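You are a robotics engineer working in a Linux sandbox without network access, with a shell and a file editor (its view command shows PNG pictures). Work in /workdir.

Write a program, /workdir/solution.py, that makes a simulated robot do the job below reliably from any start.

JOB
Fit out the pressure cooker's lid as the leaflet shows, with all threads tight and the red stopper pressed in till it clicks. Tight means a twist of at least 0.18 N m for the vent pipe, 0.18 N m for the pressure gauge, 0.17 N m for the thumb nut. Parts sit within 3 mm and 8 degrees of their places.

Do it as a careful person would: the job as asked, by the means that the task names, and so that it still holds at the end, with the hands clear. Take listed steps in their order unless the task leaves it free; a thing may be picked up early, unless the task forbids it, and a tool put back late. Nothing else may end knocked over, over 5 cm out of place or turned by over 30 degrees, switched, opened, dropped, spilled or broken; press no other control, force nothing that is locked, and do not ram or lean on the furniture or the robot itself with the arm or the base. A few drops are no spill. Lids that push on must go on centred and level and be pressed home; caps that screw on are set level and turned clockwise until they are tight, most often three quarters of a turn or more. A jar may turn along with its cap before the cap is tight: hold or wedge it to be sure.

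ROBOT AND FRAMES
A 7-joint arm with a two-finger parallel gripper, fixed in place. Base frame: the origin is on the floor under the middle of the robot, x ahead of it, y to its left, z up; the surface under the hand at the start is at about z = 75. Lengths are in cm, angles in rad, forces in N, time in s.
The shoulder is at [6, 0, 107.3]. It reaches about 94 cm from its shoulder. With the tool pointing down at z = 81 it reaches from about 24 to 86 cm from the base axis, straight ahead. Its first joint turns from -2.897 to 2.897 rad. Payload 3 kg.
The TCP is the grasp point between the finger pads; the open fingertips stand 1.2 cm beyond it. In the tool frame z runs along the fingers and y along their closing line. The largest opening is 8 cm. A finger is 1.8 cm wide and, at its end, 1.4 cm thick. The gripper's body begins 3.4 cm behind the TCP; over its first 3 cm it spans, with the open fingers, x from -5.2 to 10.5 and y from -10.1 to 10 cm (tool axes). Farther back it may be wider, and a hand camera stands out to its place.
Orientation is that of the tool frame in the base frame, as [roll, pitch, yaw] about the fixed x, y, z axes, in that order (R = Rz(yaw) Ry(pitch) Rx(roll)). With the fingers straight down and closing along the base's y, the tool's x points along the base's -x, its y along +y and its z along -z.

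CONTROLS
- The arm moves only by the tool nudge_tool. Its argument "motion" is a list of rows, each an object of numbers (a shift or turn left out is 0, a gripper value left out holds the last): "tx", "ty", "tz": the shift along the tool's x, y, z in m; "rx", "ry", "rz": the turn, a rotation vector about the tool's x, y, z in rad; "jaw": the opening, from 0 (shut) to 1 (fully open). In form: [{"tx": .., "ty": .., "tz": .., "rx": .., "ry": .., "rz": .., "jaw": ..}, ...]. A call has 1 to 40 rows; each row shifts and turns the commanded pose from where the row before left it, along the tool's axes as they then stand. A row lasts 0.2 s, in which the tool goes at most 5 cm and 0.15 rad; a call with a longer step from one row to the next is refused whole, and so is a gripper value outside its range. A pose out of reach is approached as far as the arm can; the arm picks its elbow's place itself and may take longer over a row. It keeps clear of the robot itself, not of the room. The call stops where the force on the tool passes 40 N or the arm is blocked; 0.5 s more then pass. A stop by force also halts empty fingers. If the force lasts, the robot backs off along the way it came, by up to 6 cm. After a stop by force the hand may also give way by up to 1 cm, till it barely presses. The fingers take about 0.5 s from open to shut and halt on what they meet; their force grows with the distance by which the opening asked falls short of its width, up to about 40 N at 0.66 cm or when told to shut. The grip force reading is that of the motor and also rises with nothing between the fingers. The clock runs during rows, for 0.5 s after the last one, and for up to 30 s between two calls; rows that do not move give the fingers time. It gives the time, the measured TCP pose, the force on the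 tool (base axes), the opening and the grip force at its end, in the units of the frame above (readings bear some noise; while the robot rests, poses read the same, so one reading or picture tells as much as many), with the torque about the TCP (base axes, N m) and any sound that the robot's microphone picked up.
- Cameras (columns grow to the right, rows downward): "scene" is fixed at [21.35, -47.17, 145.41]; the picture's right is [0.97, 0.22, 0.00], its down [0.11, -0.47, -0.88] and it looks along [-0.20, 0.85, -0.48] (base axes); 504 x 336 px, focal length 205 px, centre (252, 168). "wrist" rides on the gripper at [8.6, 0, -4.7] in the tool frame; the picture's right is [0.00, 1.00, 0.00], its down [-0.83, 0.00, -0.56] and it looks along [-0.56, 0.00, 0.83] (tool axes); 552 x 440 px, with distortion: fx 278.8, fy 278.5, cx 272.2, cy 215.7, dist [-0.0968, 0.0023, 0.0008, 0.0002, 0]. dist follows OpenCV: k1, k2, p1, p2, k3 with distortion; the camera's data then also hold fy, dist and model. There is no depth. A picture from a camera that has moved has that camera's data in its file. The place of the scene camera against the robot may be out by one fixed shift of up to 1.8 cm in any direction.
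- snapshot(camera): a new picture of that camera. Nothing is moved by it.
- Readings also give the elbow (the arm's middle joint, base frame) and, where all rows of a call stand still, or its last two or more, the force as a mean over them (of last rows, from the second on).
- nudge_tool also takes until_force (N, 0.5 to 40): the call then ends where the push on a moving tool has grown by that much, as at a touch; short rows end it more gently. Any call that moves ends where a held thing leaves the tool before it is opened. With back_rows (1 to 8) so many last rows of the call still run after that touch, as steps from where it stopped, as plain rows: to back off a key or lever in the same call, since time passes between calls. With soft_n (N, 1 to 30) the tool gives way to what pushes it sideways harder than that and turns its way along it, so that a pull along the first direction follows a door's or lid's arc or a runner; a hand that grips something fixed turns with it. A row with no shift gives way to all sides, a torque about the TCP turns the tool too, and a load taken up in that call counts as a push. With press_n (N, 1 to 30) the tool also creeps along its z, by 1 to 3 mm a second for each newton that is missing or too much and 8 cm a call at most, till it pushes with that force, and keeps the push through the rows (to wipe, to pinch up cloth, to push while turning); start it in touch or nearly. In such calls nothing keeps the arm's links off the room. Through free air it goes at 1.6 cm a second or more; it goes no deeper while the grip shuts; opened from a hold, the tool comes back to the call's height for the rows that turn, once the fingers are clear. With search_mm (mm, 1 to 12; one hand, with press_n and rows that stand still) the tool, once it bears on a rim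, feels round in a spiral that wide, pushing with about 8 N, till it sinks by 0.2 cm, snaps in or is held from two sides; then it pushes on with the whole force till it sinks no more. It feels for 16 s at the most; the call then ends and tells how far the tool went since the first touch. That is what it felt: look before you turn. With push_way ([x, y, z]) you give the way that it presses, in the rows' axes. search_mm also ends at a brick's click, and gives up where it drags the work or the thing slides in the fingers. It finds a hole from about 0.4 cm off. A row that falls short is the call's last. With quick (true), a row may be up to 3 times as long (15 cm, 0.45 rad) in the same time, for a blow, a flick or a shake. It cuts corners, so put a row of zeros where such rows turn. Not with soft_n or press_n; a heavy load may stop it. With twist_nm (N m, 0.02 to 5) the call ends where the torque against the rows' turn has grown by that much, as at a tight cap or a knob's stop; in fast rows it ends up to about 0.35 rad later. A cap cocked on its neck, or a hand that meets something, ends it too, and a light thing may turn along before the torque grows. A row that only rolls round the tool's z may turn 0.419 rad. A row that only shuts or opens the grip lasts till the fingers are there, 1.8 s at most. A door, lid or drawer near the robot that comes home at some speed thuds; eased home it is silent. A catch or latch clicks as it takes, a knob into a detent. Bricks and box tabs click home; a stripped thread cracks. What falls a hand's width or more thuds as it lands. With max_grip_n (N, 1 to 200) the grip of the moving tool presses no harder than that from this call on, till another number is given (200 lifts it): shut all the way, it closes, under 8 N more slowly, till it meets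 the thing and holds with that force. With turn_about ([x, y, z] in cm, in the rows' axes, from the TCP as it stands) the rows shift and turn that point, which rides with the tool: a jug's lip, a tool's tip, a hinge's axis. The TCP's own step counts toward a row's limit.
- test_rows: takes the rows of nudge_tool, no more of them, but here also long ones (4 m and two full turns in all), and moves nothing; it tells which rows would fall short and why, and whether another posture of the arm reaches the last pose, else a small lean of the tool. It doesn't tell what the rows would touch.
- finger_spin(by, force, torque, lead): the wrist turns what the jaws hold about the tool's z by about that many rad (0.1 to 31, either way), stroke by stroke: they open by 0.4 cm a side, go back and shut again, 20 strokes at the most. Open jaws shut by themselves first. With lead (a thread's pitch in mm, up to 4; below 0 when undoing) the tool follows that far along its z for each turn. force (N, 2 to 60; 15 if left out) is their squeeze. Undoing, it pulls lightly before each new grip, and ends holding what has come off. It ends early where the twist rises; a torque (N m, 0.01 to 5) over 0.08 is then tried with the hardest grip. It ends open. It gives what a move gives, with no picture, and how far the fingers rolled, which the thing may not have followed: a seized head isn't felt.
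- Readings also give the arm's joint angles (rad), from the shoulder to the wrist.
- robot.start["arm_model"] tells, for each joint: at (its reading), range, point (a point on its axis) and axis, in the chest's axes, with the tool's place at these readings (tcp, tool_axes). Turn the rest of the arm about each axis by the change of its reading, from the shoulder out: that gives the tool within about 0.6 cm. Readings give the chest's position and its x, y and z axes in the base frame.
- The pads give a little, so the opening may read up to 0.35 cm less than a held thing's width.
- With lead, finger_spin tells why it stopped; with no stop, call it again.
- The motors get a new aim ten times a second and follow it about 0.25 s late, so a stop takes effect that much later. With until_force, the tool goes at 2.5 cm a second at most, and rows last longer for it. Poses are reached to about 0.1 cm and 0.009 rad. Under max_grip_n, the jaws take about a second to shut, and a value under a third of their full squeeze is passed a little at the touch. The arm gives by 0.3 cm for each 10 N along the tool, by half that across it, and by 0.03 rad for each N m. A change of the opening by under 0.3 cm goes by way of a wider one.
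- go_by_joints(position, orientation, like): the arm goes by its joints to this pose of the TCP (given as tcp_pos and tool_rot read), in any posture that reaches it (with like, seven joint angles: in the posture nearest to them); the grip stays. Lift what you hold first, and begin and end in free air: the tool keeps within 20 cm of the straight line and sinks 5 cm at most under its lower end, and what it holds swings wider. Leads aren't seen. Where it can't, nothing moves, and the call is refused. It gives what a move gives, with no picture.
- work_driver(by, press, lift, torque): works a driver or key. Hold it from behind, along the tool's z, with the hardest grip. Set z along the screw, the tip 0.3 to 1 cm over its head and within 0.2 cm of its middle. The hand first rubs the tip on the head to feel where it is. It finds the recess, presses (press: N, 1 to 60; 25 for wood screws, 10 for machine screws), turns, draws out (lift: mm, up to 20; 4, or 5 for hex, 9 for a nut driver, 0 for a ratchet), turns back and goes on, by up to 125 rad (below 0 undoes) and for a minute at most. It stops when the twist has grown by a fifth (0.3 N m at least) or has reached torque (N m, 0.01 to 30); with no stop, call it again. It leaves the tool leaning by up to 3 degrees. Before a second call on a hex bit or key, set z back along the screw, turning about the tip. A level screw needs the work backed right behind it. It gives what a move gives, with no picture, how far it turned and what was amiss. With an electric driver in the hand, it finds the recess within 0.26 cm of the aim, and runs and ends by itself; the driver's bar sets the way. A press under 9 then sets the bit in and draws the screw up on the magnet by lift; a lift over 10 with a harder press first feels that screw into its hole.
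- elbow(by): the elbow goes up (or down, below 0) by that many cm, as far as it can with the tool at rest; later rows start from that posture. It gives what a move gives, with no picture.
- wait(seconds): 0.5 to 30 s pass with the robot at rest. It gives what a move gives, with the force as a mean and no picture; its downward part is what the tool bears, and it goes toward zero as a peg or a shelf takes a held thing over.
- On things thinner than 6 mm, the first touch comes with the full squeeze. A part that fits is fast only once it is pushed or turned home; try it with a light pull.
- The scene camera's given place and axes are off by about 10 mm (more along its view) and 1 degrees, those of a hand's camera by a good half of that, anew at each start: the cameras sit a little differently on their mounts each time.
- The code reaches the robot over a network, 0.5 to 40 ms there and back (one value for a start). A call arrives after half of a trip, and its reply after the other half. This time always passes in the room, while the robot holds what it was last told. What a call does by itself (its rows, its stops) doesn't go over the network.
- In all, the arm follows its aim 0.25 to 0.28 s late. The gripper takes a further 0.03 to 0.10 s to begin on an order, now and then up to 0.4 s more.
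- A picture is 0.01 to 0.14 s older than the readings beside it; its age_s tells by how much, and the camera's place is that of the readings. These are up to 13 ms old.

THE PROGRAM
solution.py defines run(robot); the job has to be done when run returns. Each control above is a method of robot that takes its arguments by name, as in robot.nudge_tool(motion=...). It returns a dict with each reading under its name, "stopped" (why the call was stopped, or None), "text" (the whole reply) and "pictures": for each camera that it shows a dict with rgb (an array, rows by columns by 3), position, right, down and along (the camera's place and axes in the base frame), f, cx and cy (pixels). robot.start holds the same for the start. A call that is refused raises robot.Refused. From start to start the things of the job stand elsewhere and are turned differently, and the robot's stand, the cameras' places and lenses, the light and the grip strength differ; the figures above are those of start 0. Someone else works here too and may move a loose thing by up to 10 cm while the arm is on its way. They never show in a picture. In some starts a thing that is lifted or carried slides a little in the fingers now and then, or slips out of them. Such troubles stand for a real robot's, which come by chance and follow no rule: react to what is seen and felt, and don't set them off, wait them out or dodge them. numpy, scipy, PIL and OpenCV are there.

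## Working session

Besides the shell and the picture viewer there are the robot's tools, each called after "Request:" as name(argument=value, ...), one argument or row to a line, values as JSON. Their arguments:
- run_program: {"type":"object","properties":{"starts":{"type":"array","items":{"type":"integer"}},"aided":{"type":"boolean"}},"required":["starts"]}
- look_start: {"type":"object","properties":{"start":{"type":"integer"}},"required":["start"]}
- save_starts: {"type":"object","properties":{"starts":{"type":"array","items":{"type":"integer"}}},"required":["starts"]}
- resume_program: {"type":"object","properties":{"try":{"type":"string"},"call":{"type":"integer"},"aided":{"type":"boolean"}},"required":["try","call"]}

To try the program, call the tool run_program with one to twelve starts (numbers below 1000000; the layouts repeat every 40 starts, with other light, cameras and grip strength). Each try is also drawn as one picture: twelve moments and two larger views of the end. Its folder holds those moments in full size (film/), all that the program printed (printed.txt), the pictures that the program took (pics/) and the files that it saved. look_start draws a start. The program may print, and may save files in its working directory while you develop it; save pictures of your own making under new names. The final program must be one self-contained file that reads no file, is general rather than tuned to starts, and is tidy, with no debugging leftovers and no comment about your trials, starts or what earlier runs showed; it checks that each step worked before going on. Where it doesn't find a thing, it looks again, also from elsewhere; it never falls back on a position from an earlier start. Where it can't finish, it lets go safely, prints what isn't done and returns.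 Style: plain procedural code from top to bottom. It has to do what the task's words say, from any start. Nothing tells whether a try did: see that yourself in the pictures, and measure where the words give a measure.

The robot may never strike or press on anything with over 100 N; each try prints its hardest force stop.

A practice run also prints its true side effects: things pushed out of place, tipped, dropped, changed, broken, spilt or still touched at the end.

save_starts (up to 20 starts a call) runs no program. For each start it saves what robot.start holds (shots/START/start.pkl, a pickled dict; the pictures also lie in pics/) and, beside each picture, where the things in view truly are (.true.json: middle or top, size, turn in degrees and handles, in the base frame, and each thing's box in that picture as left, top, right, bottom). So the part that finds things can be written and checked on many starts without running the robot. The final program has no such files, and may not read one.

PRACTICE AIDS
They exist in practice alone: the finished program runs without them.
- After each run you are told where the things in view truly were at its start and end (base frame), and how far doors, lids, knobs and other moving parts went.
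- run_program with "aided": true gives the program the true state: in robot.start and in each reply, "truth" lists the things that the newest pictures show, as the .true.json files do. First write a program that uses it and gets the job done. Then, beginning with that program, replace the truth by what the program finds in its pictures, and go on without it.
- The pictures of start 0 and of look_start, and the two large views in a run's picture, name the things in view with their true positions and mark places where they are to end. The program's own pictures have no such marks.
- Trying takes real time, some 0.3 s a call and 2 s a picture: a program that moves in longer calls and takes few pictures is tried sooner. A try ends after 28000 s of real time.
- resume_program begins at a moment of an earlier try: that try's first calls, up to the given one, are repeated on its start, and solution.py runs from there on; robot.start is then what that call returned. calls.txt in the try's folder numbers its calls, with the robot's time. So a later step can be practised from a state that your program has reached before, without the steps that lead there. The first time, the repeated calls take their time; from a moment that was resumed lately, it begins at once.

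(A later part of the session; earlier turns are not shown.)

Request:
run_program(
  starts=[0,2,3,4,6,11,12,14,16,17,25,28],
  aided=true,
)

```text
start 0: the program ran to its end; ended at 1194 s after 659 calls; force stops 0; side effects: none; picture: runs/021_start0/film.png
truly, at the start (base frame, cm): cooker lid middle [52.4, 37.8, 78.4], turned -47.0 degrees; fibre washer middle [19.8, 53.7, 77.0], turned -45.0 degrees; fibre washer middle [26.2, 47.4, 77.0], turned -45.0 degrees; valve weight middle [30.1, 54.3, 77.3], turned -41.0 degrees; lock pin middle [38.3, 70.2, 77.7], turned 61.0 degrees; heat shield middle [74.3, 13.1, 77.2], turned -52.0 degrees; lid handle middle [86.9, 16.1, 78.3], turned -82.0 degrees; vent pipe middle [29.8, 78.0, 76.9], turned -65.0 degrees; pressure gauge middle [15.0, 61.1, 76.7], turned 77.0 degrees; safety stopper middle [17.4, 71.0, 76.1], turned -144.0 degrees; thumb nut middle [66.7, -3.2, 75.7], turned 132.0 degrees; thumb nut middle [45.4, 16.4, 75.7], turned 58.0 degrees; valve board middle [30.8, 58.3, 76.5], turned -45.0 degrees
truly, at the end (base frame, cm): cooker lid middle [52.2, 37.6, 78.4], turned -48.0 degrees; fibre washer middle [52.3, 46.1, 79.5], turned -78.0 degrees; valve weight middle [52.3, 46.0, 83.3], turned -64.0 degrees; lock pin middle [50.3, 29.1, 80.5], turned 19.0 degrees; heat shield middle [51.4, 37.0, 79.2], turned 132.0 degrees; lid handle middle [51.4, 37.0, 82.1], turned -48.0 degrees; vent pipe middle [52.3, 46.1, 81.7], turned -5.0 degrees; pressure gauge middle [60.7, 36.9, 81.5], turned 31.0 degrees; safety stopper middle [43.5, 36.4, 80.0], turned 178.0 degrees; thumb nut middle [47.3, 41.5, 81.2], turned -135.0 degrees; thumb nut middle [55.6, 32.3, 81.2], turned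 137.0 degrees; cooker lid leaflet middle [70.6, 67.6, 88.3], turned -46.0 degrees; valve board middle [30.8, 58.3, 76.5], turned -45.0 degrees; handle board middle [76.6, 15.0, 76.5], turned -52.0 degrees
truly, parts that move: meal box front wall turns from 90 (shut) to 0 (open) degrees: 0 at the start, 0 to 0 on the way, 0 at the end

start 2: the program ran to its end; ended at 1092 s after 591 calls; force stops 0; side effects: none; picture: runs/021_start2/film.png
truly, at the start (base frame, cm): cooker lid middle [45.8, 32.4, 78.4], turned -45.0 degrees; fibre washer middle [16.3, 50.2, 77.0], turned -45.0 degrees; fibre washer middle [22.6, 43.8, 77.0], turned -45.0 degrees; valve weight middle [21.7, 64.8, 77.0], turned 78.0 degrees; lock pin middle [43.2, 62.7, 76.6], turned 51.0 degrees; heat shield middle [69.7, 10.9, 77.2], turned -33.0 degrees; lid handle middle [78.3, 14.9, 78.3], turned 121.0 degrees; vent pipe middle [15.2, 56.8, 77.7], turned -165.0 degrees; pressure gauge middle [38.7, 56.6, 77.5], turned 44.0 degrees; safety stopper middle [29.1, 46.0, 76.9], turned -28.0 degrees; thumb nut middle [68.7, 23.8, 76.5], turned 90.0 degrees; thumb nut middle [64.9, -1.0, 76.2], turned -132.0 degrees; handle board middle [71.3, 13.4, 76.5], turned -33.0 degrees; valve board middle [27.2, 54.8, 76.5], turned -45.0 degrees
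truly, at the end (base frame, cm): cooker lid middle [45.7, 32.2, 78.4], turned -45.0 degrees; fibre washer middle [45.4, 40.6, 79.5], turned -69.0 degrees; valve weight middle [45.4, 40.7, 83.3], turned 35.0 degrees; lock pin middle [44.1, 23.6, 80.5], turned 80.0 degrees; heat shield middle [44.9, 31.5, 79.2], turned 135.0 degrees; lid handle middle [45.0, 31.4, 82.1], turned 135.0 degrees; vent pipe middle [45.4, 40.7, 81.7], turned -129.0 degrees; pressure gauge middle [54.2, 31.9, 81.5], turned 108.0 degrees; safety stopper middle [37.0, 30.7, 80.0], turned -47.0 degrees; thumb nut middle [49.3, 27.1, 81.2], turned 175.0 degrees; thumb nut middle [40.6, 35.9, 81.2], turned 149.0 degrees; valve board middle [27.2, 54.8, 76.5], turned -45.0 degrees; cooker lid leaflet middle [65.0, 63.8, 88.3], turned -34.0 degrees; handle board middle [71.7, 13.2, 76.5], turned -34.0 degrees
truly, parts that move: meal box left front ear turns from 90 (shut) to 0 (open) degrees: -0 at the start, -0 to -0 on the way, -0 at the end; meal box front wall turns from 90 (shut) to 0 (open) degrees: 0 at the start, 0 to 0 on the way, 0 at the end; meal box right front ear turns from 90 (shut) to 0 (open) degrees: -0 at the start, -0 to -0 on the way, -0 at the end

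start 3: the program ran to its end; ended at 1127 s after 665 calls; force stops 0; side effects: none; picture: runs/021_start3/film.png
truly, at the start (base frame, cm): cooker lid middle [41.4, 47.7, 78.4], turned -45.0 degrees; fibre washer middle [10.3, 65.1, 77.0], turned -47.0 degrees; fibre washer middle [16.4, 58.5, 77.0], turned -47.0 degrees; valve weight middle [14.3, 77.5, 77.0], turned -168.0 degrees; lock pin middle [24.2, 81.7, 77.4], turned -123.0 degrees; heat shield middle [59.5, 25.0, 77.2], turned -44.0 degrees; lid handle middle [65.7, 31.5, 78.3], turned -44.0 degrees; vent pipe middle [20.0, 69.5, 77.7], turned 119.0 degrees; pressure gauge middle [-0.2, 65.6, 76.7], turned 162.0 degrees; safety stopper middle [10.5, 71.0, 76.9], turned 120.0 degrees; thumb nut middle [42.5, 19.2, 75.7], turned 6.0 degrees; thumb nut middle [59.6, 8.6, 75.7], turned 107.0 degrees; handle board middle [61.6, 27.2, 76.5], turned -44.0 degrees
truly, at the end (base frame, cm): cooker lid middle [41.2, 47.7, 78.4], turned -45.0 degrees; fibre washer middle [40.9, 56.2, 79.5], turned -73.0 degrees; valve weight middle [41.0, 56.2, 83.3], turned 146.0 degrees; lock pin middle [39.6, 39.1, 80.5], turned -109.0 degrees; heat shield middle [40.5, 47.0, 79.2], turned -45.0 degrees; lid handle middle [40.5, 47.0, 82.1], turned -45.0 degrees; vent pipe middle [40.9, 56.2, 81.7], turned 166.0 degrees; pressure gauge middle [49.7, 47.4, 81.5], turned 180.0 degrees; safety stopper middle [32.5, 46.2, 80.0], turned 90.0 degrees; thumb nut middle [44.8, 42.6, 81.2], turned 89.0 degrees; thumb nut middle [36.1, 51.4, 81.2], turned 133.0 degrees; cooker lid leaflet middle [65.2, 69.9, 88.3], turned -56.0 degrees; handle board middle [61.6, 27.2, 76.5], turned -44.0 degrees; valve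 board middle [21.5, 69.3, 76.5], turned -47.0 degrees

start 4: the program ran to its end; ended at 1088 s after 618 calls; force stops 0; side effects: none; picture: runs/021_start4/film.png
truly, at the start (base frame, cm): cooker lid middle [50.1, 40.0, 78.4], turned -45.0 degrees; fibre washer middle [16.9, 59.0, 77.0], turned -40.0 degrees; fibre washer middle [23.7, 53.2, 77.0], turned -40.0 degrees; valve weight middle [15.0, 48.5, 76.5], turned -30.0 degrees; lock pin middle [28.6, 69.8, 77.4], turned 153.0 degrees; heat shield middle [67.5, 17.3, 77.2], turned -45.0 degrees; lid handle middle [72.2, 2.2, 77.5], turned 21.0 degrees; vent pipe middle [29.7, 52.3, 77.7], turned 93.0 degrees; pressure gauge middle [4.0, 61.7, 76.7], turned 25.0 degrees; safety stopper middle [31.7, 76.3, 76.9], turned -47.0 degrees; thumb nut middle [70.9, 31.5, 76.5], turned 7.0 degrees; thumb nut middle [38.9, 23.0, 75.7], turned -101.0 degrees; handle board middle [69.7, 19.4, 76.5], turned -45.0 degrees
truly, at the end (base frame, cm): cooker lid middle [50.1, 40.1, 78.4], turned -45.0 degrees; fibre washer middle [49.8, 48.5, 79.5], turned -69.0 degrees; valve weight middle [49.8, 48.5, 83.3], turned -64.0 degrees; lock pin middle [48.5, 31.5, 80.5], turned 115.0 degrees; heat shield middle [49.3, 39.4, 79.2], turned -45.0 degrees; lid handle middle [49.4, 39.4, 82.1], turned 135.0 degrees; vent pipe middle [49.8, 48.5, 81.7], turned 144.0 degrees; pressure gauge middle [58.6, 39.8, 81.5], turned 36.0 degrees; safety stopper middle [41.4, 38.5, 80.0], turned -27.0 degrees; thumb nut middle [53.8, 35.0, 81.2], turned 85.0 degrees; thumb nut middle [45.0, 43.7, 81.2], turned -23.0 degrees; handle board middle [69.7, 19.4, 76.5], turned -45.0 degrees; cooker lid leaflet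 middle [70.0, 69.1, 88.3], turned -61.0 degrees; valve board middle [27.4, 64.5, 76.5], turned -40.0 degrees

start 6: the program ran to its end; ended at 1065 s after 592 calls; force stops 0; side effects: none; picture: runs/021_start6/film.png
truly, at the start (base frame, cm): cooker lid middle [58.9, 35.2, 78.4], turned -45.0 degrees; fibre washer middle [26.9, 53.7, 77.0], turned -45.0 degrees; fibre washer middle [33.2, 47.4, 77.0], turned -45.0 degrees; valve weight middle [33.7, 52.9, 77.3], turned 44.0 degrees; lock pin middle [24.6, 44.4, 76.6], turned -51.0 degrees; heat shield middle [79.2, 13.3, 77.2], turned -45.0 degrees; lid handle middle [81.5, -1.1, 78.1], turned 136.0 degrees; vent pipe middle [21.7, 55.5, 77.7], turned -151.0 degrees; pressure gauge middle [50.9, 59.3, 77.5], turned -53.0 degrees; safety stopper middle [20.3, 62.1, 76.1], turned 110.0 degrees; thumb nut middle [62.3, 8.2, 75.7], turned -83.0 degrees; thumb nut middle [66.4, 3.5, 75.7], turned 43.0 degrees
truly, at the end (base frame, cm): cooker lid middle [58.8, 35.2, 78.4], turned -45.0 degrees; fibre washer middle [58.5, 43.6, 79.5], turned -62.0 degrees; valve weight middle [58.6, 43.8, 83.3], turned 27.0 degrees; lock pin middle [57.2, 26.6, 80.5], turned -96.0 degrees; heat shield middle [58.0, 34.5, 79.2], turned -45.0 degrees; lid handle middle [58.1, 34.5, 82.1], turned 135.0 degrees; vent pipe middle [58.6, 43.7, 81.7], turned -115.0 degrees; pressure gauge middle [67.3, 34.9, 81.5], turned 0.0 degrees; safety stopper middle [50.2, 33.7, 80.0], turned 67.0 degrees; thumb nut middle [53.7, 38.9, 81.2], turned 24.0 degrees; thumb nut middle [62.5, 30.1, 81.2], turned 143.0 degrees; handle board middle [81.3, 15.4, 76.5], turned -45.0 degrees; valve board middle [37.8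, 58.3, 76.5], turned -45.0 degrees; cooker lid leaflet middle [80.2, 67.0, 88.3], turned -39.0 degrees
truly, parts that move: meal box left front ear turns from 90 (shut) to 0 (open) degrees: -0 at the start, -0 to -0 on the way, -0 at the end; meal box front wall turns from 90 (shut) to 0 (open) degrees: 0 at the start, 0 to 0 on the way, 0 at the end; meal box right front ear turns from 90 (shut) to 0 (open) degrees: -0 at the start, -0 to -0 on the way, -0 at the end

start 11: the program ran to its end; ended at 1285 s after 781 calls; force stops 0; side effects: none; picture: runs/021_start11/film.png
truly, at the start (base frame, cm): cooker lid middle [37.8, 37.1, 78.4], turned -45.0 degrees; fibre washer middle [5.7, 53.7, 77.0], turned -45.0 degrees; fibre washer middle [12.0, 47.4, 77.0], turned -45.0 degrees; valve weight middle [29.6, 57.9, 77.3], turned 150.0 degrees; heat shield middle [59.4, 13.6, 77.2], turned -45.0 degrees; lid handle middle [73.1, 17.3, 78.3], turned 1.0 degrees; vent pipe middle [10.1, 67.9, 77.3], turned 76.0 degrees; pressure gauge middle [-4.9, 50.5, 76.7], turned -175.0 degrees; safety stopper middle [-0.1, 64.3, 76.1], turned 102.0 degrees; thumb nut middle [46.7, 2.3, 75.7], turned -167.0 degrees; thumb nut middle [44.5, 13.7, 76.2], turned 64.0 degrees; handle board middle [61.5, 15.7, 76.5], turned -45.0 degrees
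truly, at the end (base frame, cm): cooker lid middle [37.3, 37.2, 78.4], turned -45.0 degrees; fibre washer middle [37.0, 45.6, 79.5], turned -83.0 degrees; valve weight middle [37.0, 45.6, 83.3], turned 139.0 degrees; lock pin middle [35.7, 28.6, 80.5], turned -169.0 degrees; heat shield middle [36.6, 36.5, 79.2], turned -46.0 degrees; lid handle middle [36.6, 36.6, 82.1], turned 135.0 degrees; vent pipe middle [37.1, 45.7, 81.7], turned 109.0 degrees; pressure gauge middle [45.8, 36.8, 81.5], turned -136.0 degrees; safety stopper middle [28.7, 35.7, 80.0], turned 64.0 degrees; thumb nut middle [40.9, 32.1, 81.2], turned -56.0 degrees; thumb nut middle [32.2, 40.9, 81.2], turned 44.0 degrees; valve board middle [16.6, 58.3, 76.5], turned -45.0 degrees; cooker lid leaflet middle [58.9, 65.7, 88.3], turned -34.0 degrees; handle board middle [61.5, 15.7, 76.5], turned -45.0 degrees

start 12: the program ran to its end; ended at 1063 s after 593 calls; force stops 0; side effects: none; picture: runs/021_start12/film.png
truly, at the start (base frame, cm): cooker lid middle [44.8, 43.8, 78.4], turned -45.0 degrees; fibre washer middle [12.6, 61.7, 77.0], turned -46.0 degrees; fibre washer middle [18.8, 55.2, 77.0], turned -46.0 degrees; valve weight middle [33.8, 68.3, 77.3], turned 4.0 degrees; heat shield middle [66.4, 17.9, 77.2], turned -41.0 degrees; lid handle middle [72.3, 24.7, 78.3], turned -41.0 degrees; vent pipe middle [21.5, 77.0, 77.7], turned 20.0 degrees; pressure gauge middle [25.3, 63.8, 77.5], turned -64.0 degrees; safety stopper middle [16.1, 45.4, 76.1], turned 14.0 degrees; thumb nut middle [30.1, 31.0, 75.7], turned 59.0 degrees; thumb nut middle [60.1, 11.4, 76.5], turned 17.0 degrees; handle board middle [68.4, 20.2, 76.5], turned -41.0 degrees
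truly, at the end (base frame, cm): cooker lid middle [44.7, 43.7, 78.4], turned -45.0 degrees; valve weight middle [44.4, 52.1, 83.3], turned -7.0 degrees; lock pin middle [43.2, 35.1, 80.5], turned -155.0 degrees; heat shield middle [44.0, 42.9, 79.2], turned -45.0 degrees; lid handle middle [44.1, 42.9, 82.1], turned -45.0 degrees; vent pipe middle [44.5, 52.1, 81.7], turned 66.0 degrees; pressure gauge middle [53.2, 43.4, 81.5], turned -33.0 degrees; safety stopper middle [36.1, 42.1, 80.0], turned -3.0 degrees; thumb nut middle [39.7, 47.4, 81.2], turned 151.0 degrees; thumb nut middle [48.4, 38.6, 81.2], turned 96.0 degrees; valve board middle [23.6, 66.0, 76.5], turned -46.0 degrees; cooker lid leaflet middle [74.1, 65.9, 88.3], turned -59.0 degrees; handle board middle [68.4, 20.2, 76.5], turned -41.0 degrees

start 14: the program ran to its end; ended at 1242 s after 692 calls; force stops 0; side effects: none; picture: runs/021_start14/film.png
truly, at the start (base frame, cm): cooker lid middle [51.4, 36.5, 78.4], turned -47.0 degrees; fibre washer middle [20.8, 53.6, 77.0], turned -46.0 degrees; fibre washer middle [27.0, 47.1, 77.0], turned -46.0 degrees; valve weight middle [35.5, 55.5, 77.3], turned -132.0 degrees; lock pin middle [17.8, 67.1, 76.6], turned -131.0 degrees; heat shield middle [71.1, 13.8, 77.2], turned -45.0 degrees; lid handle middle [58.8, 4.1, 77.5], turned 115.0 degrees; vent pipe middle [30.2, 52.0, 77.7], turned 52.0 degrees; pressure gauge middle [42.2, 72.6, 76.7], turned -94.0 degrees; safety stopper middle [15.0, 48.4, 76.1], turned -15.0 degrees; thumb nut middle [81.0, 8.0, 76.1], turned 95.0 degrees; thumb nut middle [74.0, 30.5, 76.5], turned -84.0 degrees
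truly, at the end (base frame, cm): cooker lid middle [51.3, 36.6, 78.4], turned -47.0 degrees; fibre washer middle [51.3, 45.1, 79.5], turned -76.0 degrees; valve weight middle [51.4, 45.0, 83.3], turned -151.0 degrees; lock pin middle [49.4, 28.0, 80.5], turned 180.0 degrees; heat shield middle [50.5, 35.9, 79.2], turned -47.0 degrees; lid handle middle [50.6, 35.9, 82.1], turned 133.0 degrees; vent pipe middle [51.3, 45.1, 81.7], turned 42.0 degrees; pressure gauge middle [59.8, 36.0, 81.5], turned -23.0 degrees; safety stopper middle [42.6, 35.3, 80.0], turned -52.0 degrees; thumb nut middle [46.4, 40.4, 81.2], turned 148.0 degrees; thumb nut middle [54.8, 31.3, 81.2], turned 0.0 degrees; valve board middle [31.8, 58.0, 76.5], turned -46.0 degrees; cooker lid leaflet middle [82.9, 52.7, 88.3], turned -45.0 degrees; handle board middle [73.2, 15.9, 76.5], turned -45.0 degrees

start 16: the program ran to its end; ended at 1105 s after 605 calls; force stops 0; side effects: none; picture: runs/021_start16/film.png
truly, at the start (base frame, cm): cooker lid middle [63.2, -4.6, 78.4], turned -89.0 degrees; fibre washer middle [51.2, 28.8, 77.0], turned -85.0 degrees; fibre washer middle [52.0, 19.9, 77.0], turned -85.0 degrees; valve weight middle [89.1, 23.2, 76.5], turned -20.0 degrees; lock pin middle [55.7, 33.9, 77.4], turned 123.0 degrees; heat shield middle [60.7, -37.2, 77.2], turned -87.0 degrees; lid handle middle [45.6, -37.7, 77.5], turned -91.0 degrees; vent pipe middle [83.4, 23.6, 76.9], turned 89.0 degrees; pressure gauge middle [57.3, 25.0, 77.5], turned -72.0 degrees; safety stopper middle [43.5, 21.3, 76.1], turned 66.0 degrees; thumb nut middle [55.6, -37.7, 76.5], turned 96.0 degrees; thumb nut middle [55.8, -32.0, 76.5], turned -87.0 degrees
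truly, at the end (base frame, cm): cooker lid middle [63.1, -4.6, 78.4], turned -89.0 degrees; fibre washer middle [68.7, 1.8, 79.5], turned -128.0 degrees; valve weight middle [68.7, 1.7, 83.3], turned -113.0 degrees; lock pin middle [56.1, -9.8, 80.5], turned 79.0 degrees; heat shield middle [62.1, -4.7, 79.2], turned -88.0 degrees; lid handle middle [62.1, -4.6, 82.1], turned -88.0 degrees; vent pipe middle [68.7, 1.7, 81.7], turned 150.0 degrees; pressure gauge middle [69.0, -10.7, 81.5], turned -43.0 degrees; safety stopper middle [55.8, 0.2, 80.0], turned 38.0 degrees; thumb nut middle [61.9, 1.6, 81.2], turned -162.0 degrees; thumb nut middle [62.2, -10.8, 81.2], turned 9.0 degrees; valve board middle [62.5, 25.3, 76.5], turned -85.0 degrees; cooker lid leaflet middle [99.6, -7.4, 88.3], turned -105.0 degrees; handle board middle [63.7, -37.1, 76.5], turned -87.0 degrees

start 17: the program ran to its end; ended at 1128 s after 631 calls; force stops 0; side effects: none; picture: runs/021_start17/film.png
truly, at the start (base frame, cm): cooker lid middle [49.1, 40.2, 78.4], turned -47.0 degrees; fibre washer middle [16.3, 57.3, 77.0], turned -45.0 degrees; fibre washer middle [22.6, 50.9, 77.0], turned -45.0 degrees; valve weight middle [38.2, 59.1, 77.3], turned -70.0 degrees; lock pin middle [39.2, 68.7, 77.4], turned 141.0 degrees; heat shield middle [67.5, 17.3, 77.2], turned -45.0 degrees; lid handle middle [80.1, 22.1, 78.3], turned 150.0 degrees; vent pipe middle [32.2, 54.7, 77.7], turned -48.0 degrees; pressure gauge middle [7.7, 62.7, 76.7], turned -122.0 degrees; safety stopper middle [21.7, 41.4, 76.1], turned 138.0 degrees; thumb nut middle [62.2, 12.7, 76.5], turned -179.0 degrees; thumb nut middle [80.9, 8.0, 75.7], turned 142.0 degrees
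truly, at the end (base frame, cm): cooker lid middle [49.1, 40.3, 78.4], turned -47.0 degrees; valve weight middle [49.2, 48.7, 83.3], turned -89.0 degrees; lock pin middle [47.3, 31.7, 80.5], turned 131.0 degrees; heat shield middle [48.3, 39.5, 79.2], turned -47.0 degrees; lid handle middle [48.3, 39.6, 82.1], turned 133.0 degrees; vent pipe middle [49.2, 48.7, 81.7], turned 11.0 degrees; pressure gauge middle [57.6, 39.6, 81.5], turned -105.0 degrees; safety stopper middle [40.5, 39.0, 80.0], turned -102.0 degrees; thumb nut middle [52.6, 35.0, 81.2], turned -121.0 degrees; thumb nut middle [44.2, 44.1, 81.2], turned -118.0 degrees; cooker lid leaflet middle [64.0, 70.6, 88.3], turned -53.0 degrees; handle board middle [69.6, 19.4, 76.5], turned -45.0 degrees; valve board middle [27.2, 61.9, 76.5], turned -45.0 degrees

start 25: the program ran to its end; ended at 1094 s after 607 calls; force stops 0; side effects: none; picture: runs/021_start25/film.png
truly, at the start (base frame, cm): cooker lid middle [50.9, 28.9, 78.4], turned -47.0 degrees; fibre washer middle [19.9, 47.9, 77.0], turned -49.0 degrees; fibre washer middle [25.8, 41.2, 77.0], turned -49.0 degrees; valve weight middle [18.2, 39.7, 76.5], turned 16.0 degrees; lock pin middle [27.8, 58.1, 77.4], turned -100.0 degrees; heat shield middle [71.5, 7.5, 77.2], turned -43.0 degrees; lid handle middle [82.6, 8.2, 78.3], turned 139.0 degrees; vent pipe middle [16.8, 57.6, 76.1], turned 140.0 degrees; pressure gauge middle [22.8, 31.3, 76.7], turned 40.0 degrees; safety stopper middle [34.4, 41.5, 76.9], turned 143.0 degrees; thumb nut middle [82.1, 15.9, 76.5], turned -52.0 degrees; thumb nut middle [65.1, 4.1, 76.5], turned 93.0 degrees; valve board middle [31.1, 51.8, 76.5], turned -49.0 degrees
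truly, at the end (base frame, cm): cooker lid middle [50.7, 28.9, 78.4], turned -47.0 degrees; fibre washer middle [50.7, 37.4, 79.5], turned -70.0 degrees; valve weight middle [50.6, 37.4, 83.3], turned -13.0 degrees; lock pin middle [48.9, 20.4, 80.5], turned -149.0 degrees; heat shield middle [49.9, 28.3, 79.2], turned -46.0 degrees; lid handle middle [50.0, 28.2, 82.1], turned 134.0 degrees; vent pipe middle [50.7, 37.4, 81.7], turned -4.0 degrees; pressure gauge middle [59.2, 28.4, 81.5], turned 70.0 degrees; safety stopper middle [42.0, 27.6, 80.0], turned 120.0 degrees; thumb nut middle [45.7, 32.7, 81.2], turned 37.0 degrees; thumb nut middle [54.2, 23.7, 81.2], turned -122.0 degrees; cooker lid leaflet middle [80.6, 46.8, 88.3], turned -56.0 degrees; valve board middle [31.1, 51.8, 76.5], turned -49.0 degrees; handle board middle [73.6, 9.6, 76.5], turned -43.0 degrees

start 28: the program ran to its end; ended at 1391 s after 800 calls; force stops 0; side effects: none; picture: runs/021_start28/film.png
truly, at the start (base frame, cm): cooker lid middle [55.5, 40.7, 78.4], turned -45.0 degrees; fibre washer middle [23.3, 57.3, 77.0], turned -45.0 degrees; fibre washer middle [29.7, 50.9, 77.0], turned -45.0 degrees; valve weight middle [36.5, 61.0, 77.3], turned -126.0 degrees; lock pin middle [13.4, 61.3, 76.6], turned 17.0 degrees; heat shield middle [75.8, 16.6, 77.2], turned -44.0 degrees; lid handle middle [85.7, 24.9, 78.3], turned 107.0 degrees; vent pipe middle [39.0, 74.3, 77.7], turned -136.0 degrees; pressure gauge middle [28.0, 76.2, 76.7], turned -27.0 degrees; safety stopper middle [34.4, 34.0, 76.1], turned -169.0 degrees; thumb nut middle [77.9, 5.4, 76.5], turned 69.0 degrees; thumb nut middle [61.6, 7.7, 75.7], turned 87.0 degrees; valve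 board middle [34.3, 61.9, 76.5], turned -45.0 degrees
truly, at the end (base frame, cm): cooker lid middle [55.3, 40.5, 78.4], turned -45.0 degrees; fibre washer middle [55.0, 49.0, 79.5], turned -77.0 degrees; valve weight middle [55.0, 49.0, 83.3], turned -145.0 degrees; lock pin middle [53.8, 31.9, 80.5], turned -34.0 degrees; heat shield middle [54.6, 39.8, 79.2], turned -45.0 degrees; lid handle middle [54.6, 39.8, 82.1], turned 135.0 degrees; vent pipe middle [55.1, 49.0, 81.7], turned -19.0 degrees; pressure gauge middle [63.8, 40.2, 81.5], turned -2.0 degrees; safety stopper middle [46.7, 39.0, 80.0], turned -173.0 degrees; thumb nut middle [59.0, 35.4, 81.2], turned -92.0 degrees; thumb nut middle [50.3, 44.2, 81.2], turned 154.0 degrees; cooker lid leaflet middle [84.9, 59.5, 88.3], turned -55.0 degrees; valve board middle [34.3, 61.9, 76.5], turned -45.0 degrees; handle board middle [77.9, 18.8, 76.5], turned -44.0 degrees
```

```bash
cd /workdir; cp -r runs/021_* data/; sed -i "s/elif w\[0\]=='held': show=.*/elif w[0]=='held': show=f[1]<.5 or f[1]>f[0]+.08 and (max(map(abs,f[2:5]))>.22 or abs(f[6])>5)/; s/elif w\[0\]=='grasp': show=.*/elif w[0]=='grasp': show='(True, True' not in t and '(True, False' not in t/; s/elif w\[0\]=='slid': slid+=1;show=slid>2/elif w[0]=='slid': slid+=1;show=slid>3\n        elif w[0]=='felt': show=max(map(abs,f[:2]))>.25\n        elif w[0]=='set': t='set down tilt %s'%f[3:5];show=True/; s/show=abs(f\[0\]+.08-f\[1\])>.17/show=abs(f[0]+.1-f[1])>.22/" tools/brief.py; python tools/brief.py '021_*'
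```

```text
##### 021_start0
[110] == vent pipe
   [125] set down tilt [0.0, 15.0]
[188] == gauge
   [233] twists n=4 max 0.58 borne 0.34
[241] == stopper
   [271] pressed [-0.04 -0.07 0.02] heard: snap
[278] == lock pin
   [288] close lock pin 0.47 [37.83 71.04 78.49] 76.41
   [292] still there 0.2
[292] == lock pin
   [301] close lock pin 0.61 [38.22 70.18 77.68] 5.24
[324] == heat shield
   [344] grip changed 3.16 0.0 [74.33 12.97 80.43]
   [344] lift failed [ 0.06 -0.11 2.48] 0.0
[344] == heat shield
   [345] STOP stopped in row 1: the held thing left the tool; the commanded pose is now the measured one
   [345] fell short [74.34 12.96 89.54] [74.29 12.96 80.41] [-2. 10.87]
[610] == weight
   [659] Done: all parts are seated, the threads are tight and the stopper is home.
   [659] END t 1620 cpu 154 clock 1194.1 rss 332 vm
##### 021_start11
   [52] found vent pipe 0.46 [10.05 67.81 77.28]
[112] == vent pipe
   [122] close vent pipe 0.55 [10.05 67.94 77.22] 23.23
[239] == gauge
   [253] still there 0.05
[253] == gauge
   [263] close gauge 0.15 [-5.78 48.44 77.5 ] 101.78
   [272] nearby gauge 0.8
[441] == thumb nut
   [450] close thumb nut 0.66 [44.51 13.68 76.18] 35.82
   [456] STOP stopped in row 6: the held thing left the tool; the commanded pose is now the measured one
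   [457] grip changed 2.3 0.0 [44.02 14.12 79.5 ]
   [457] lift failed [-0.08 0.02 2.51] 0.0
[457] == thumb nut
   [466] close thumb nut 0.66 [44.46 13.71 76.14] 33.82
   [472] set down tilt [0.0, 22.0]
[477] == thumb nut
   [584] twists n=25 max 0.26 borne 0.21
   [638] lid 0.62 [-0.33 -0.06 0. ] -0.15
[733] == weight
   [781] Done: all parts are seated, the threads are tight and the stopper is home.
   [781] END t 1873 cpu 159 clock 1285.3 rss 331 vm
##### 021_start12
[343] == thumb nut
   [357] gripped 2.22 2.3 [0.18 0.07 0.26]
[545] == weight
   [593] Done: all parts are seated, the threads are tight and the stopper is home.
   [593] END t 1467 cpu 132 clock 1062.7 rss 330 vm
##### 021_start14
[111] == vent pipe
   [127] grip changed 2.62 0.73 [30.24 52.07 79.77]
   [127] set down tilt [0.0, 0.0]
   [129] put at [-0.07 0.01 2.6 ]
[188] == gauge
   [203] set down tilt [0.0, 15.0]
[262] == stopper
   [290] inspect stopper 0.91 [-0.02 -0.08 0.16] 1.83 0.01
   [292] pressed [-0.02 0.03 0.07] heard: snap
[387] == thumb nut
   [397] close thumb nut 0.7 [81.01 7.99 76.09] 22.66
   [403] set down tilt [2.0, 12.0]
   [404] STOP stopped in row 12: the held thing left the tool; the commanded pose is now the measured one
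   [405] grip changed 2.3 0.0 [79.02 12.63 82.81]
[405] == thumb nut
   [421] STOP stopped in row 9: the held thing left the tool; the commanded pose is now the measured one
   [422] grip changed 2.3 0.08 [72.27 16.89 82.54]
[422] == thumb nut
   [432] close thumb nut 0.11 [72.07 14.94 78. ] 87.22
   [441] nearby thumb nut 0.7
[644] == weight
   [692] Done: all parts are seated, the threads are tight and the stopper is home.
   [692] END t 1563 cpu 122 clock 1241.8 rss 335 vm
##### 021_start16
[110] == vent pipe
   [125] set down tilt [0.0, 15.0]
[558] == weight
   [605] Done: all parts are seated, the threads are tight and the stopper is home.
   [605] END t 1437 cpu 124 clock 1105.1 rss 333 vm
##### 021_start17
[52] == washer
   [71] lid 0.48 [0.04 0.04 0. ] 0.16
[81] == washer
   [99] held washer 0.42 0.54 [-0.24 -0.01 0.09] [-0. -0.52 -0. ]
[225] == stopper
   [237] still there 0.13
[237] == stopper
   [246] close stopper 0.1 [22.24 43.71 76.06] 72.86
   [257] nearby stopper 0.74
   [266] close stopper 0.74 [17.25 44.84 76.03] 91.63
   [273] set down tilt [13.0, 32.0]
[583] == weight
   [631] Done: all parts are seated, the threads are tight and the stopper is home.
   [631] END t 1445 cpu 123 clock 1127.9 rss 333 vm
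##### 021_start2
[344] == thumb nut
   [354] close thumb nut 0.67 [64.89 -1.04 76.2 ] 36.28
[543] == weight
   [553] close weight 0.65 [21.73 64.74 76.96] 24.62
   [591] Done: all parts are seated, the threads are tight and the stopper is home.
   [591] END t 1549 cpu 139 clock 1091.6 rss 330 vm
##### 021_start25
[111] == vent pipe
   [121] close vent pipe 0.59 [16.75 57.62 76.04] 113.03
   [127] set down tilt [30.0, 30.0]
[559] == weight
   [607] Done: all parts are seated, the threads are tight and the stopper is home.
   [607] END t 1510 cpu 137 clock 1093.8 rss 334 vm
##### 021_start28
   [53] found handle 0.23 [41.16 50.12 79.78]
[112] == vent pipe
   [121] close vent pipe 0.52 [38.98 74.26 77.76] 0.13
   [127] set down tilt [3.0, 13.0]
[194] == gauge
   [212] held gauge 0.13 0.6 [0.02 0. 0.35] [ 0. 0.55 -0. ]
[336] == handle
   [346] close handle 0.14 [39.22 51.64 77.87] 69.79
   [355] nearby handle 0.17
   [388] surveyed for handle 0.23
   [397] close handle 0.16 [44.73 54.2 78.84] 170.62
   [406] nearby handle 0.23
   [439] surveyed for handle 0.66
[468] == thumb nut
   [578] twists n=28 max 0.25 borne 0.18
[603] == thumb nut
   [620] STOP stopped in row 19: the held thing left the tool; the commanded pose is now the measured one
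   [621] grip changed 2.3 0.0 [64.29 27.03 83.82]
[621] == thumb nut
   [631] close thumb nut 0.01 [64.85 25.72 76.81] 77.03
   [640] nearby thumb nut 0.73
[751] == weight
   [800] Done: all parts are seated, the threads are tight and the stopper is home.
   [800] END t 1929 cpu 210 clock 1390.7 rss 331 vm
##### 021_start3
[381] == thumb nut
   [484] twists n=25 max 0.25 borne 0.19
[617] == weight
   [626] close weight 0.67 [14.3 77.49 76.95] 25.2
   [665] Done: all parts are seated, the threads are tight and the stopper is home.
   [665] END t 1556 cpu 121 clock 1126.7 rss 337 vm
##### 021_start4
[246] == stopper
   [274] inspect stopper 0.93 [0.03 0.01 0.19] 1.02 -0.0
   [276] pressed [-0.06 -0.02 0.09] heard: snap
[569] == weight
   [618] Done: all parts are seated, the threads are tight and the stopper is home.
   [618] END t 1394 cpu 114 clock 1087.7 rss 337 vm
##### 021_start6
   [53] found vent pipe 0.48 [21.78 55.42 77.7 ]
[112] == vent pipe
   [122] close vent pipe 0.53 [21.74 55.53 77.67] 0.58
[174] == gauge
   [219] twists n=4 max 0.55 borne 0.24
[314] == handle
   [323] close handle 0.66 [81.54 -1.13 78.08] 4.89
[543] == weight
   [592] Done: all parts are seated, the threads are tight and the stopper is home.
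   [592] END t 1425 cpu 133 clock 1064.8 rss 335 vm
```

```bash
cd /workdir && ls && wc -l src/*.py solution.py && cat tools/build.py && ls runs data | head -80
```

```text
data
pics
runs
shots
solution.py
src
start0
tools
v
    52 src/s10_const.py
   164 src/s20_shapes.py
   102 src/s25_models.py
   150 src/s30_see.py
    94 src/s32_match.py
   152 src/s34_search.py
   160 src/s36_world.py
   190 src/s40_arm.py
   266 src/s50_plan.py
   192 src/s60_look.py
   309 src/s70_work.py
  1877 solution.py
  3708 total
"""build.py [state.pkl [extra.py]] : development build with the logger"""
import sys,glob,base64,zlib
s=''.join(open(f).read() for f in sorted(glob.glob('/workdir/src/s*.py')))
if len(sys.argv)>2: s+='\n\n'+open(sys.argv[2]).read()
l=open('/workdir/tools/logger.py').read()
if len(sys.argv)>1 and sys.argv[1]!='-': l=l.replace('_RESUME = None','_RESUME = %r'%base64.b64encode(zlib.compress(open(sys.argv[1],'rb').read())).decode())
open('/workdir/solution.py','w').write(s+l);compile(s+l,'solution','exec')
data:
012_start1
012_start15
012_start20
012_start27
012_start30
012_start33
012_start34
012_start38
012_start5
012_start7
012_start8
012_start9
013_start10
016_start20
016_start30
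016_start34
016_start5
016_start8
016_start9
017_start1
017_start13
017_start15
017_start27
017_start33
017_start34
017_start35
017_start38
017_start39
017_start7
021_start0
021_start11
021_start12
021_start14
021_start16
021_start17
021_start2
021_start25
021_start28
021_start3
021_start4
021_start6

runs:
004_start8
005_start8
006_start8
007_start10
008_start10
009_start10
010_start10
011_start1
011_start15
011_start16
011_start20
011_start29
011_start30
011_start34
011_start36
011_start38
011_start5
011_start7
011_start9
012_start1
012_start15
012_start20
012_start27
012_start30
012_start33
012_start34
012_start38
012_start5
012_start7
012_start8
012_start9
013_start10
014_start10
015_start10
016_start20
016_start30
```

```bash
cd /workdir && cat src/s10_const.py src/s40_arm.py
```

```text
"""Fit out a pressure cooker's lid: find the parts with the hand's camera, seat them in the leaflet's order, and make them fast.

Lengths are in cm, angles in rad, forces in N and twists in N m. A pose is a 4 x 4 matrix in the base frame."""
import functools
import itertools

import cv2
import numpy as np
from scipy.spatial.transform import Rotation

UP = np.array([0.0, 0.0, 1.0])
DOWN = np.diag([-1.0, 1, -1])
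CROSS = np.array([[0, 0, 0], [1.5, 0, 0], [-1.5, 0, 0], [0, 1.5, 0], [0, -1.5, 0]])

# The arm: the lengths of its links, its span from shoulder to wrist, and the travel of its last joint.
UPPER_ARM, FOREARM, FOREARM_KINK, WRIST_OFFSET, HAND_LENGTH, ARM_RADIUS = 32.66, 39.28, 0.212, 8.8, 20.7, 7.5
SHORTEST_SPAN, LONGEST_SPAN = 23.0, 71.7
WRIST_MIDDLE, WRIST_TRAVEL = 0.785, 2.78

# The hand, in the tool's frame. A finger's boxes are given from its pad outward, then along the tool.
WIDEST, FINGER_HALF, FINGER_TIP, FINGER_GAP = 8.0, 0.95, 1.2, 0.08
FINGER_BOXES = [(0, 1.4, -0.85, 1.0), (0.7, 2.1, -1.7, -0.85), (1.3, 2.8, -3.5, -1.7)]
PALM_BOX = [[-2.1, -10.2, -9.5], [2.1, 10.2, -3.4]]
HAND_BOXES = [PALM_BOX, [[-3.2, -10.2, -9.5], [3.2, 10.2, -5]], [[-5.2, -1.8, -8.7], [-2, 1.8, -5]],
              [[7.7, -1.6, -9], [11.8, 1.6, -5.5]], [[3, -1.6, -11], [10, 1.6, -7.5]]]
HAND_RINGS = [(5, -10), (9.5, -12), (9.5, -16), (7, -21)]

# The hand's camera, and how far its true seat may be from the nominal one.
CAMERA_ON_TOOL = np.array([[0, -0.8266, -0.5628, 8.57], [1, 0, 0, 0], [0, -0.5628, 0.8266, -4.72], [0, 0, 0, 1]])
CAMERA_SLOPE = np.arctan2(0.8266, 0.5628)
MOUNT_SPREAD = [0.6, 0.6, 1.0, 0.015, 0.015, 0.015]

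# Views of the lid (turn, distance, slope in degrees) and of the table (bearing from the lid in degrees, distance).
LID_VIEWS = [(0, 27, 66), (-1.6, 21, 56), (-0.5, 19, 46), (0.7, 21, 62), (1.8, 19, 48), (3.0, 22, 60)]
TABLE_VIEWS = [(0, 50), (-26, 50), (-52, 50), (-46, 76), (-27, 76), (-9, 76), (9, 76), (27, 76), (46, 76), (52, 50), (26, 50)]

# Seeing: steps along a line of sight, the faintest edge, and the share of edges that a match must meet.
RAY_STEPS = np.concatenate([[0.06, 0.14], np.arange(0.25, 2, 0.22), np.arange(2, 7, 0.45)])
EDGE_FLOOR = 3.0
LID_SEEN, FOUND, SURE = 0.42, 0.44, 0.55

# The map of heights, and the height over the table that counts as taken wherever the hand travels.
SKIN_GAP, MAP_CELL, MAP_HALF, CLUTTER = 0.1, 0.15, 700, 4.7

# Handling: forces, the cost of a second grasp, the strokes that run a thread down, and the twists that end them.
GRIP_FORCE, HARDEST_GRIP, CLICK_FORCE, REGRASP_COST = 25, 200, 16, 5.0
STROKE_DEPTH, STROKE_GAP, LONGEST_STROKE, MOST_TURN = 0.7, 0.9, 3.0, 60
SEATING_TWIST, TWIST_MARGIN = 0.1, 0.055

# All that is learnt during a run.
state = {"mount": np.eye(4), "doubt": 0.7, "table": 75.0, "white": np.ones(3, np.float32),
         "lid": None, "stands": [], "parts": [], "grip": None, "heard": ""}


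# ---------------------------------------------------------------- the arm

def act(robot, control, **arguments):
    """Run a control and note its readings."""
    reply = getattr(robot, control)(**arguments)
    note(reply)
    return reply


def note(reply):
    state["tool"] = pose_of(Rotation.from_euler("xyz", reply["tool_rot"]).as_matrix(), reply["tcp_pos"])
    state["opening"], state["elbow"] = reply["opening"], np.array(reply["elbow"])
    state["heard"] += "".join(line for line in reply["text"].splitlines() if line.startswith("heard"))


def bearing_of(place):
    return np.arctan2(place[1] - state["shoulder"][1], place[0] - state["shoulder"][0])


def range_of(place):
    return np.hypot(*(np.asarray(place)[:2] - state["shoulder"][:2]))


def around(bearing, distance, height):
    return np.array([*(state["shoulder"][:2] + distance * heading(bearing)[:2]), height])


def heading(yaw):
    return np.array([np.cos(yaw), np.sin(yaw), 0.0])


def hand_down(place, yaw):
    """The tool pointing down, with its camera looking along the yaw."""
    return pose_of(turn([0, 0, yaw]) @ DOWN, place)


def aim_camera(target, yaw, distance, slope):
    """The tool's pose from which the camera looks at the target, along the yaw and down by the slope."""
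    axes = turn([0, 0, yaw]) @ turn([0, slope - CAMERA_SLOPE, 0]) @ DOWN
    eye = target + distance * (np.sin(slope) * UP - np.cos(slope) * heading(yaw))
    return pose_of(axes, eye - axes @ CAMERA_ON_TOOL[:3, 3])


def posture(tools):
    """For tool poses: the wrist's centre, the forearm's way, the last joint's angle, and the slack (cm) to the arm's limits."""
    x, y, z, place = np.moveaxis(tools[..., :3, :], -1, 0)
    flange = place - HAND_LENGTH * z - state["shoulder"]
    offset = unit(flange * [1, 1, 0])
    for _ in range(5):
        wrist = flange - WRIST_OFFSET * offset
        span, level = np.linalg.norm(wrist, axis=-1), unit(wrist * [1, 1, 0])
        bend = np.arccos(np.clip((span ** 2 + FOREARM ** 2 - UPPER_ARM ** 2) / (2 * span * FOREARM), -1, 1))
        pitch = (np.arcsin(wrist[..., 2] / span) - bend - FOREARM_KINK)[..., None]
        forearm, over = np.cos(pitch) * level + np.sin(pitch) * UP, np.cos(pitch) * UP - np.sin(pitch) * level
        offset = unit(np.cross(z, np.cross(forearm + 0.12 * over, z)))
    roll = wrap(np.arctan2(np.sum(offset * y, axis=-1), -np.sum(offset * x, axis=-1)) + WRIST_MIDDLE) - WRIST_MIDDLE
    slack = np.min([LONGEST_SPAN - span, span - SHORTEST_SPAN, 10 * (WRIST_TRAVEL - np.abs(roll + WRIST_MIDDLE)),
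                    20 * (0.04 - np.sum(z * over, axis=-1))], axis=0)
    return wrist + state["shoulder"], forearm, roll, slack


def lean_and_yaw(pose):
    """A tool's orientation as a lean from straight down and a yaw within the wrist's travel."""
    lean = turn_between(-UP, pose[:3, 2])
    ahead = -lean.T @ pose[:3, 0]
    middle = bearing_of(pose[:3, 3]) - posture(pose)[2]
    return cv2.Rodrigues(lean)[0].ravel(), middle + wrap(np.arctan2(ahead[1], ahead[0]) - middle)


def backed(tool, distance):
    """The tool's pose drawn back along its fingers."""
    return pose_of(tool[:3, :3], tool[:3, 3] - distance * tool[:3, 2])


def rolled(tool, angle):
    """The tool's pose turned about its fingers; pointing down, that is clockwise from above."""
    return tool @ upright(np.zeros(3), angle)


def hover(place, yaw, height):
    """The tool aimed at a place from so far off, leaning as little as the arm's reach allows."""
    sideways = np.cross(heading(bearing_of(place)), UP)
    tools = [backed(pose_of(turn(lean * sideways) @ hand_down(place, yaw)[:3, :3], place), height)
             for lean in sorted(np.arange(-0.4, 0.75, 0.05), key=abs)]
    return tools[np.argmax(np.minimum(posture(np.array(tools))[3], 1.5))]


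def line_of(start, goal, step=3.5):
    """Poses from start to goal that keep off the robot's stand and unwind the wrist the right way."""
    (lean0, yaw0), (lean1, yaw1) = lean_and_yaw(start), lean_and_yaw(goal)
    shift = goal[:3, 3] - start[:3, 3]
    swing = np.hypot(np.linalg.norm(lean1 - lean0), yaw1 - yaw0)
    count = int(max(np.linalg.norm(shift) / step, swing / 0.11)) + 1
    nearest = min(36.0, range_of(start[:3, 3]), range_of(goal[:3, 3]))
    poses = []
    for t in np.arange(1, count + 1) / count:
        place = start[:3, 3] + t * shift
        place = around(bearing_of(place), max(range_of(place), nearest - 0.05), place[2])
        axes = turn(lean0 + t * (lean1 - lean0)) @ hand_down(place, yaw0 + t * (yaw1 - yaw0))[:3, :3]
        poses.append(pose_of(axes, place))
    return poses


def step_between(start, goal):
    """The shift and the turn from one pose to another, along the axes of the first."""
    return into(start, goal[:3, 3]), Rotation.from_matrix(start[:3, :3].T @ goal[:3, :3]).as_rotvec()


def in_short_steps(poses):
    """The same way from the commanded pose on, in steps that fit into a row."""
    steps = []
    for start, goal in zip([state["aim"], *poses], poses):
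        shift, spin = step_between(start, goal)
        only_rolls = np.allclose([*shift, *spin[:2]], 0)
        count = int(max(np.linalg.norm(shift) / 4.6, np.linalg.norm(spin) / (0.41 if only_rolls else 0.14))) + 1
        steps += [start @ pose_of(turn(spin * k / count), shift * k / count) for k in range(1, count)] + [goal]
    return steps


def follow(robot, poses, opening=None, after=0, **options):
    """Take the tool through the poses till something stops it, with the opening after so many; gives the last reply."""
    poses = in_short_steps(poses)
    for first in range(0, len(poses), 40):
        rows = []
        for pose in poses[first:first + 40]:
            shift, spin = step_between(state["aim"], pose)
            values = zip(("tx", "ty", "tz", "rx", "ry", "rz"), [*(shift / 100), *spin])
            rows.append({key: float(value) for key, value in values if abs(value) > 1e-8})
            state["aim"] = pose
        if opening is not None:
            rows[max(after - first, 0)]["jaw"] = float(np.clip(opening / WIDEST, 0, 1))
        reply = act(robot, "nudge_tool", motion=rows, **options)
        if reply["stopped"] or not close_to(state["tool"], state["aim"], 1.0, 0.05):
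            state["aim"] = state["tool"]
            break
    check_grip(robot)
    return reply


def check_grip(robot):
    """Notice when a held part has left the fingers, or lies otherwise between them."""
    grip = state["grip"]
    if grip and state["opening"] < grip["width"] - 0.5:
        act(robot, "wait", seconds=1.2)
        debug("grip changed", grip["width"], state["opening"], state["tool"][:3, 3])  # DEV
        grip.update(width=round(state["opening"], 1), direct=False)
        if state["opening"] < 0.35:
            grip["part"]["pose"], state["grip"] = state["tool"] @ grip["held"], None


def close_to(pose, other, distance, angle):
    shift, spin = step_between(pose, other)
    return np.linalg.norm(shift) < distance and np.linalg.norm(spin) < angle


def move(robot, goal, step=3.5, **options):
    return follow(robot, line_of(state["aim"], goal, step), **options)


def trim_aim():
    """Bring the reckoned commanded pose nearer to where the free tool has come to rest."""
    shift, spin = step_between(state["aim"], state["tool"])
    state["aim"] = state["aim"] @ pose_of(turn(spin / 2), shift / 2)


def look(robot):
    """Let the arm come to rest and take a picture with the hand's camera."""
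    act(robot, "wait", seconds=0.5)
    view = view_of(robot.snapshot(camera="wrist")["pictures"]["wrist"], state["opening"])
    if state["grip"]:
        corners = [outof(state["grip"]["held"], piece) for piece in pieces_of(SHAPES[state["grip"]["part"]["name"]])]
        view["held"] = np.array([[some.min(axis=0), some.max(axis=0)] for some in corners])
    trim_aim()
    return view


def set_jaws(robot, opening, **options):
    return act(robot, "nudge_tool", motion=[{"jaw": float(np.clip(opening / WIDEST, 0, 1))}], **options)


def raise_elbow(robot):
    """Bring the elbow back over the line from shoulder to wrist, if it has wandered."""
    aside = heading(bearing_of(posture(state["tool"])[0]) + np.pi / 2)
    if abs((state["elbow"] - state["shoulder"]) @ aside) > 4:
        try:
            act(robot, "elbow", by=20)
        except robot.Refused:
            pass
```

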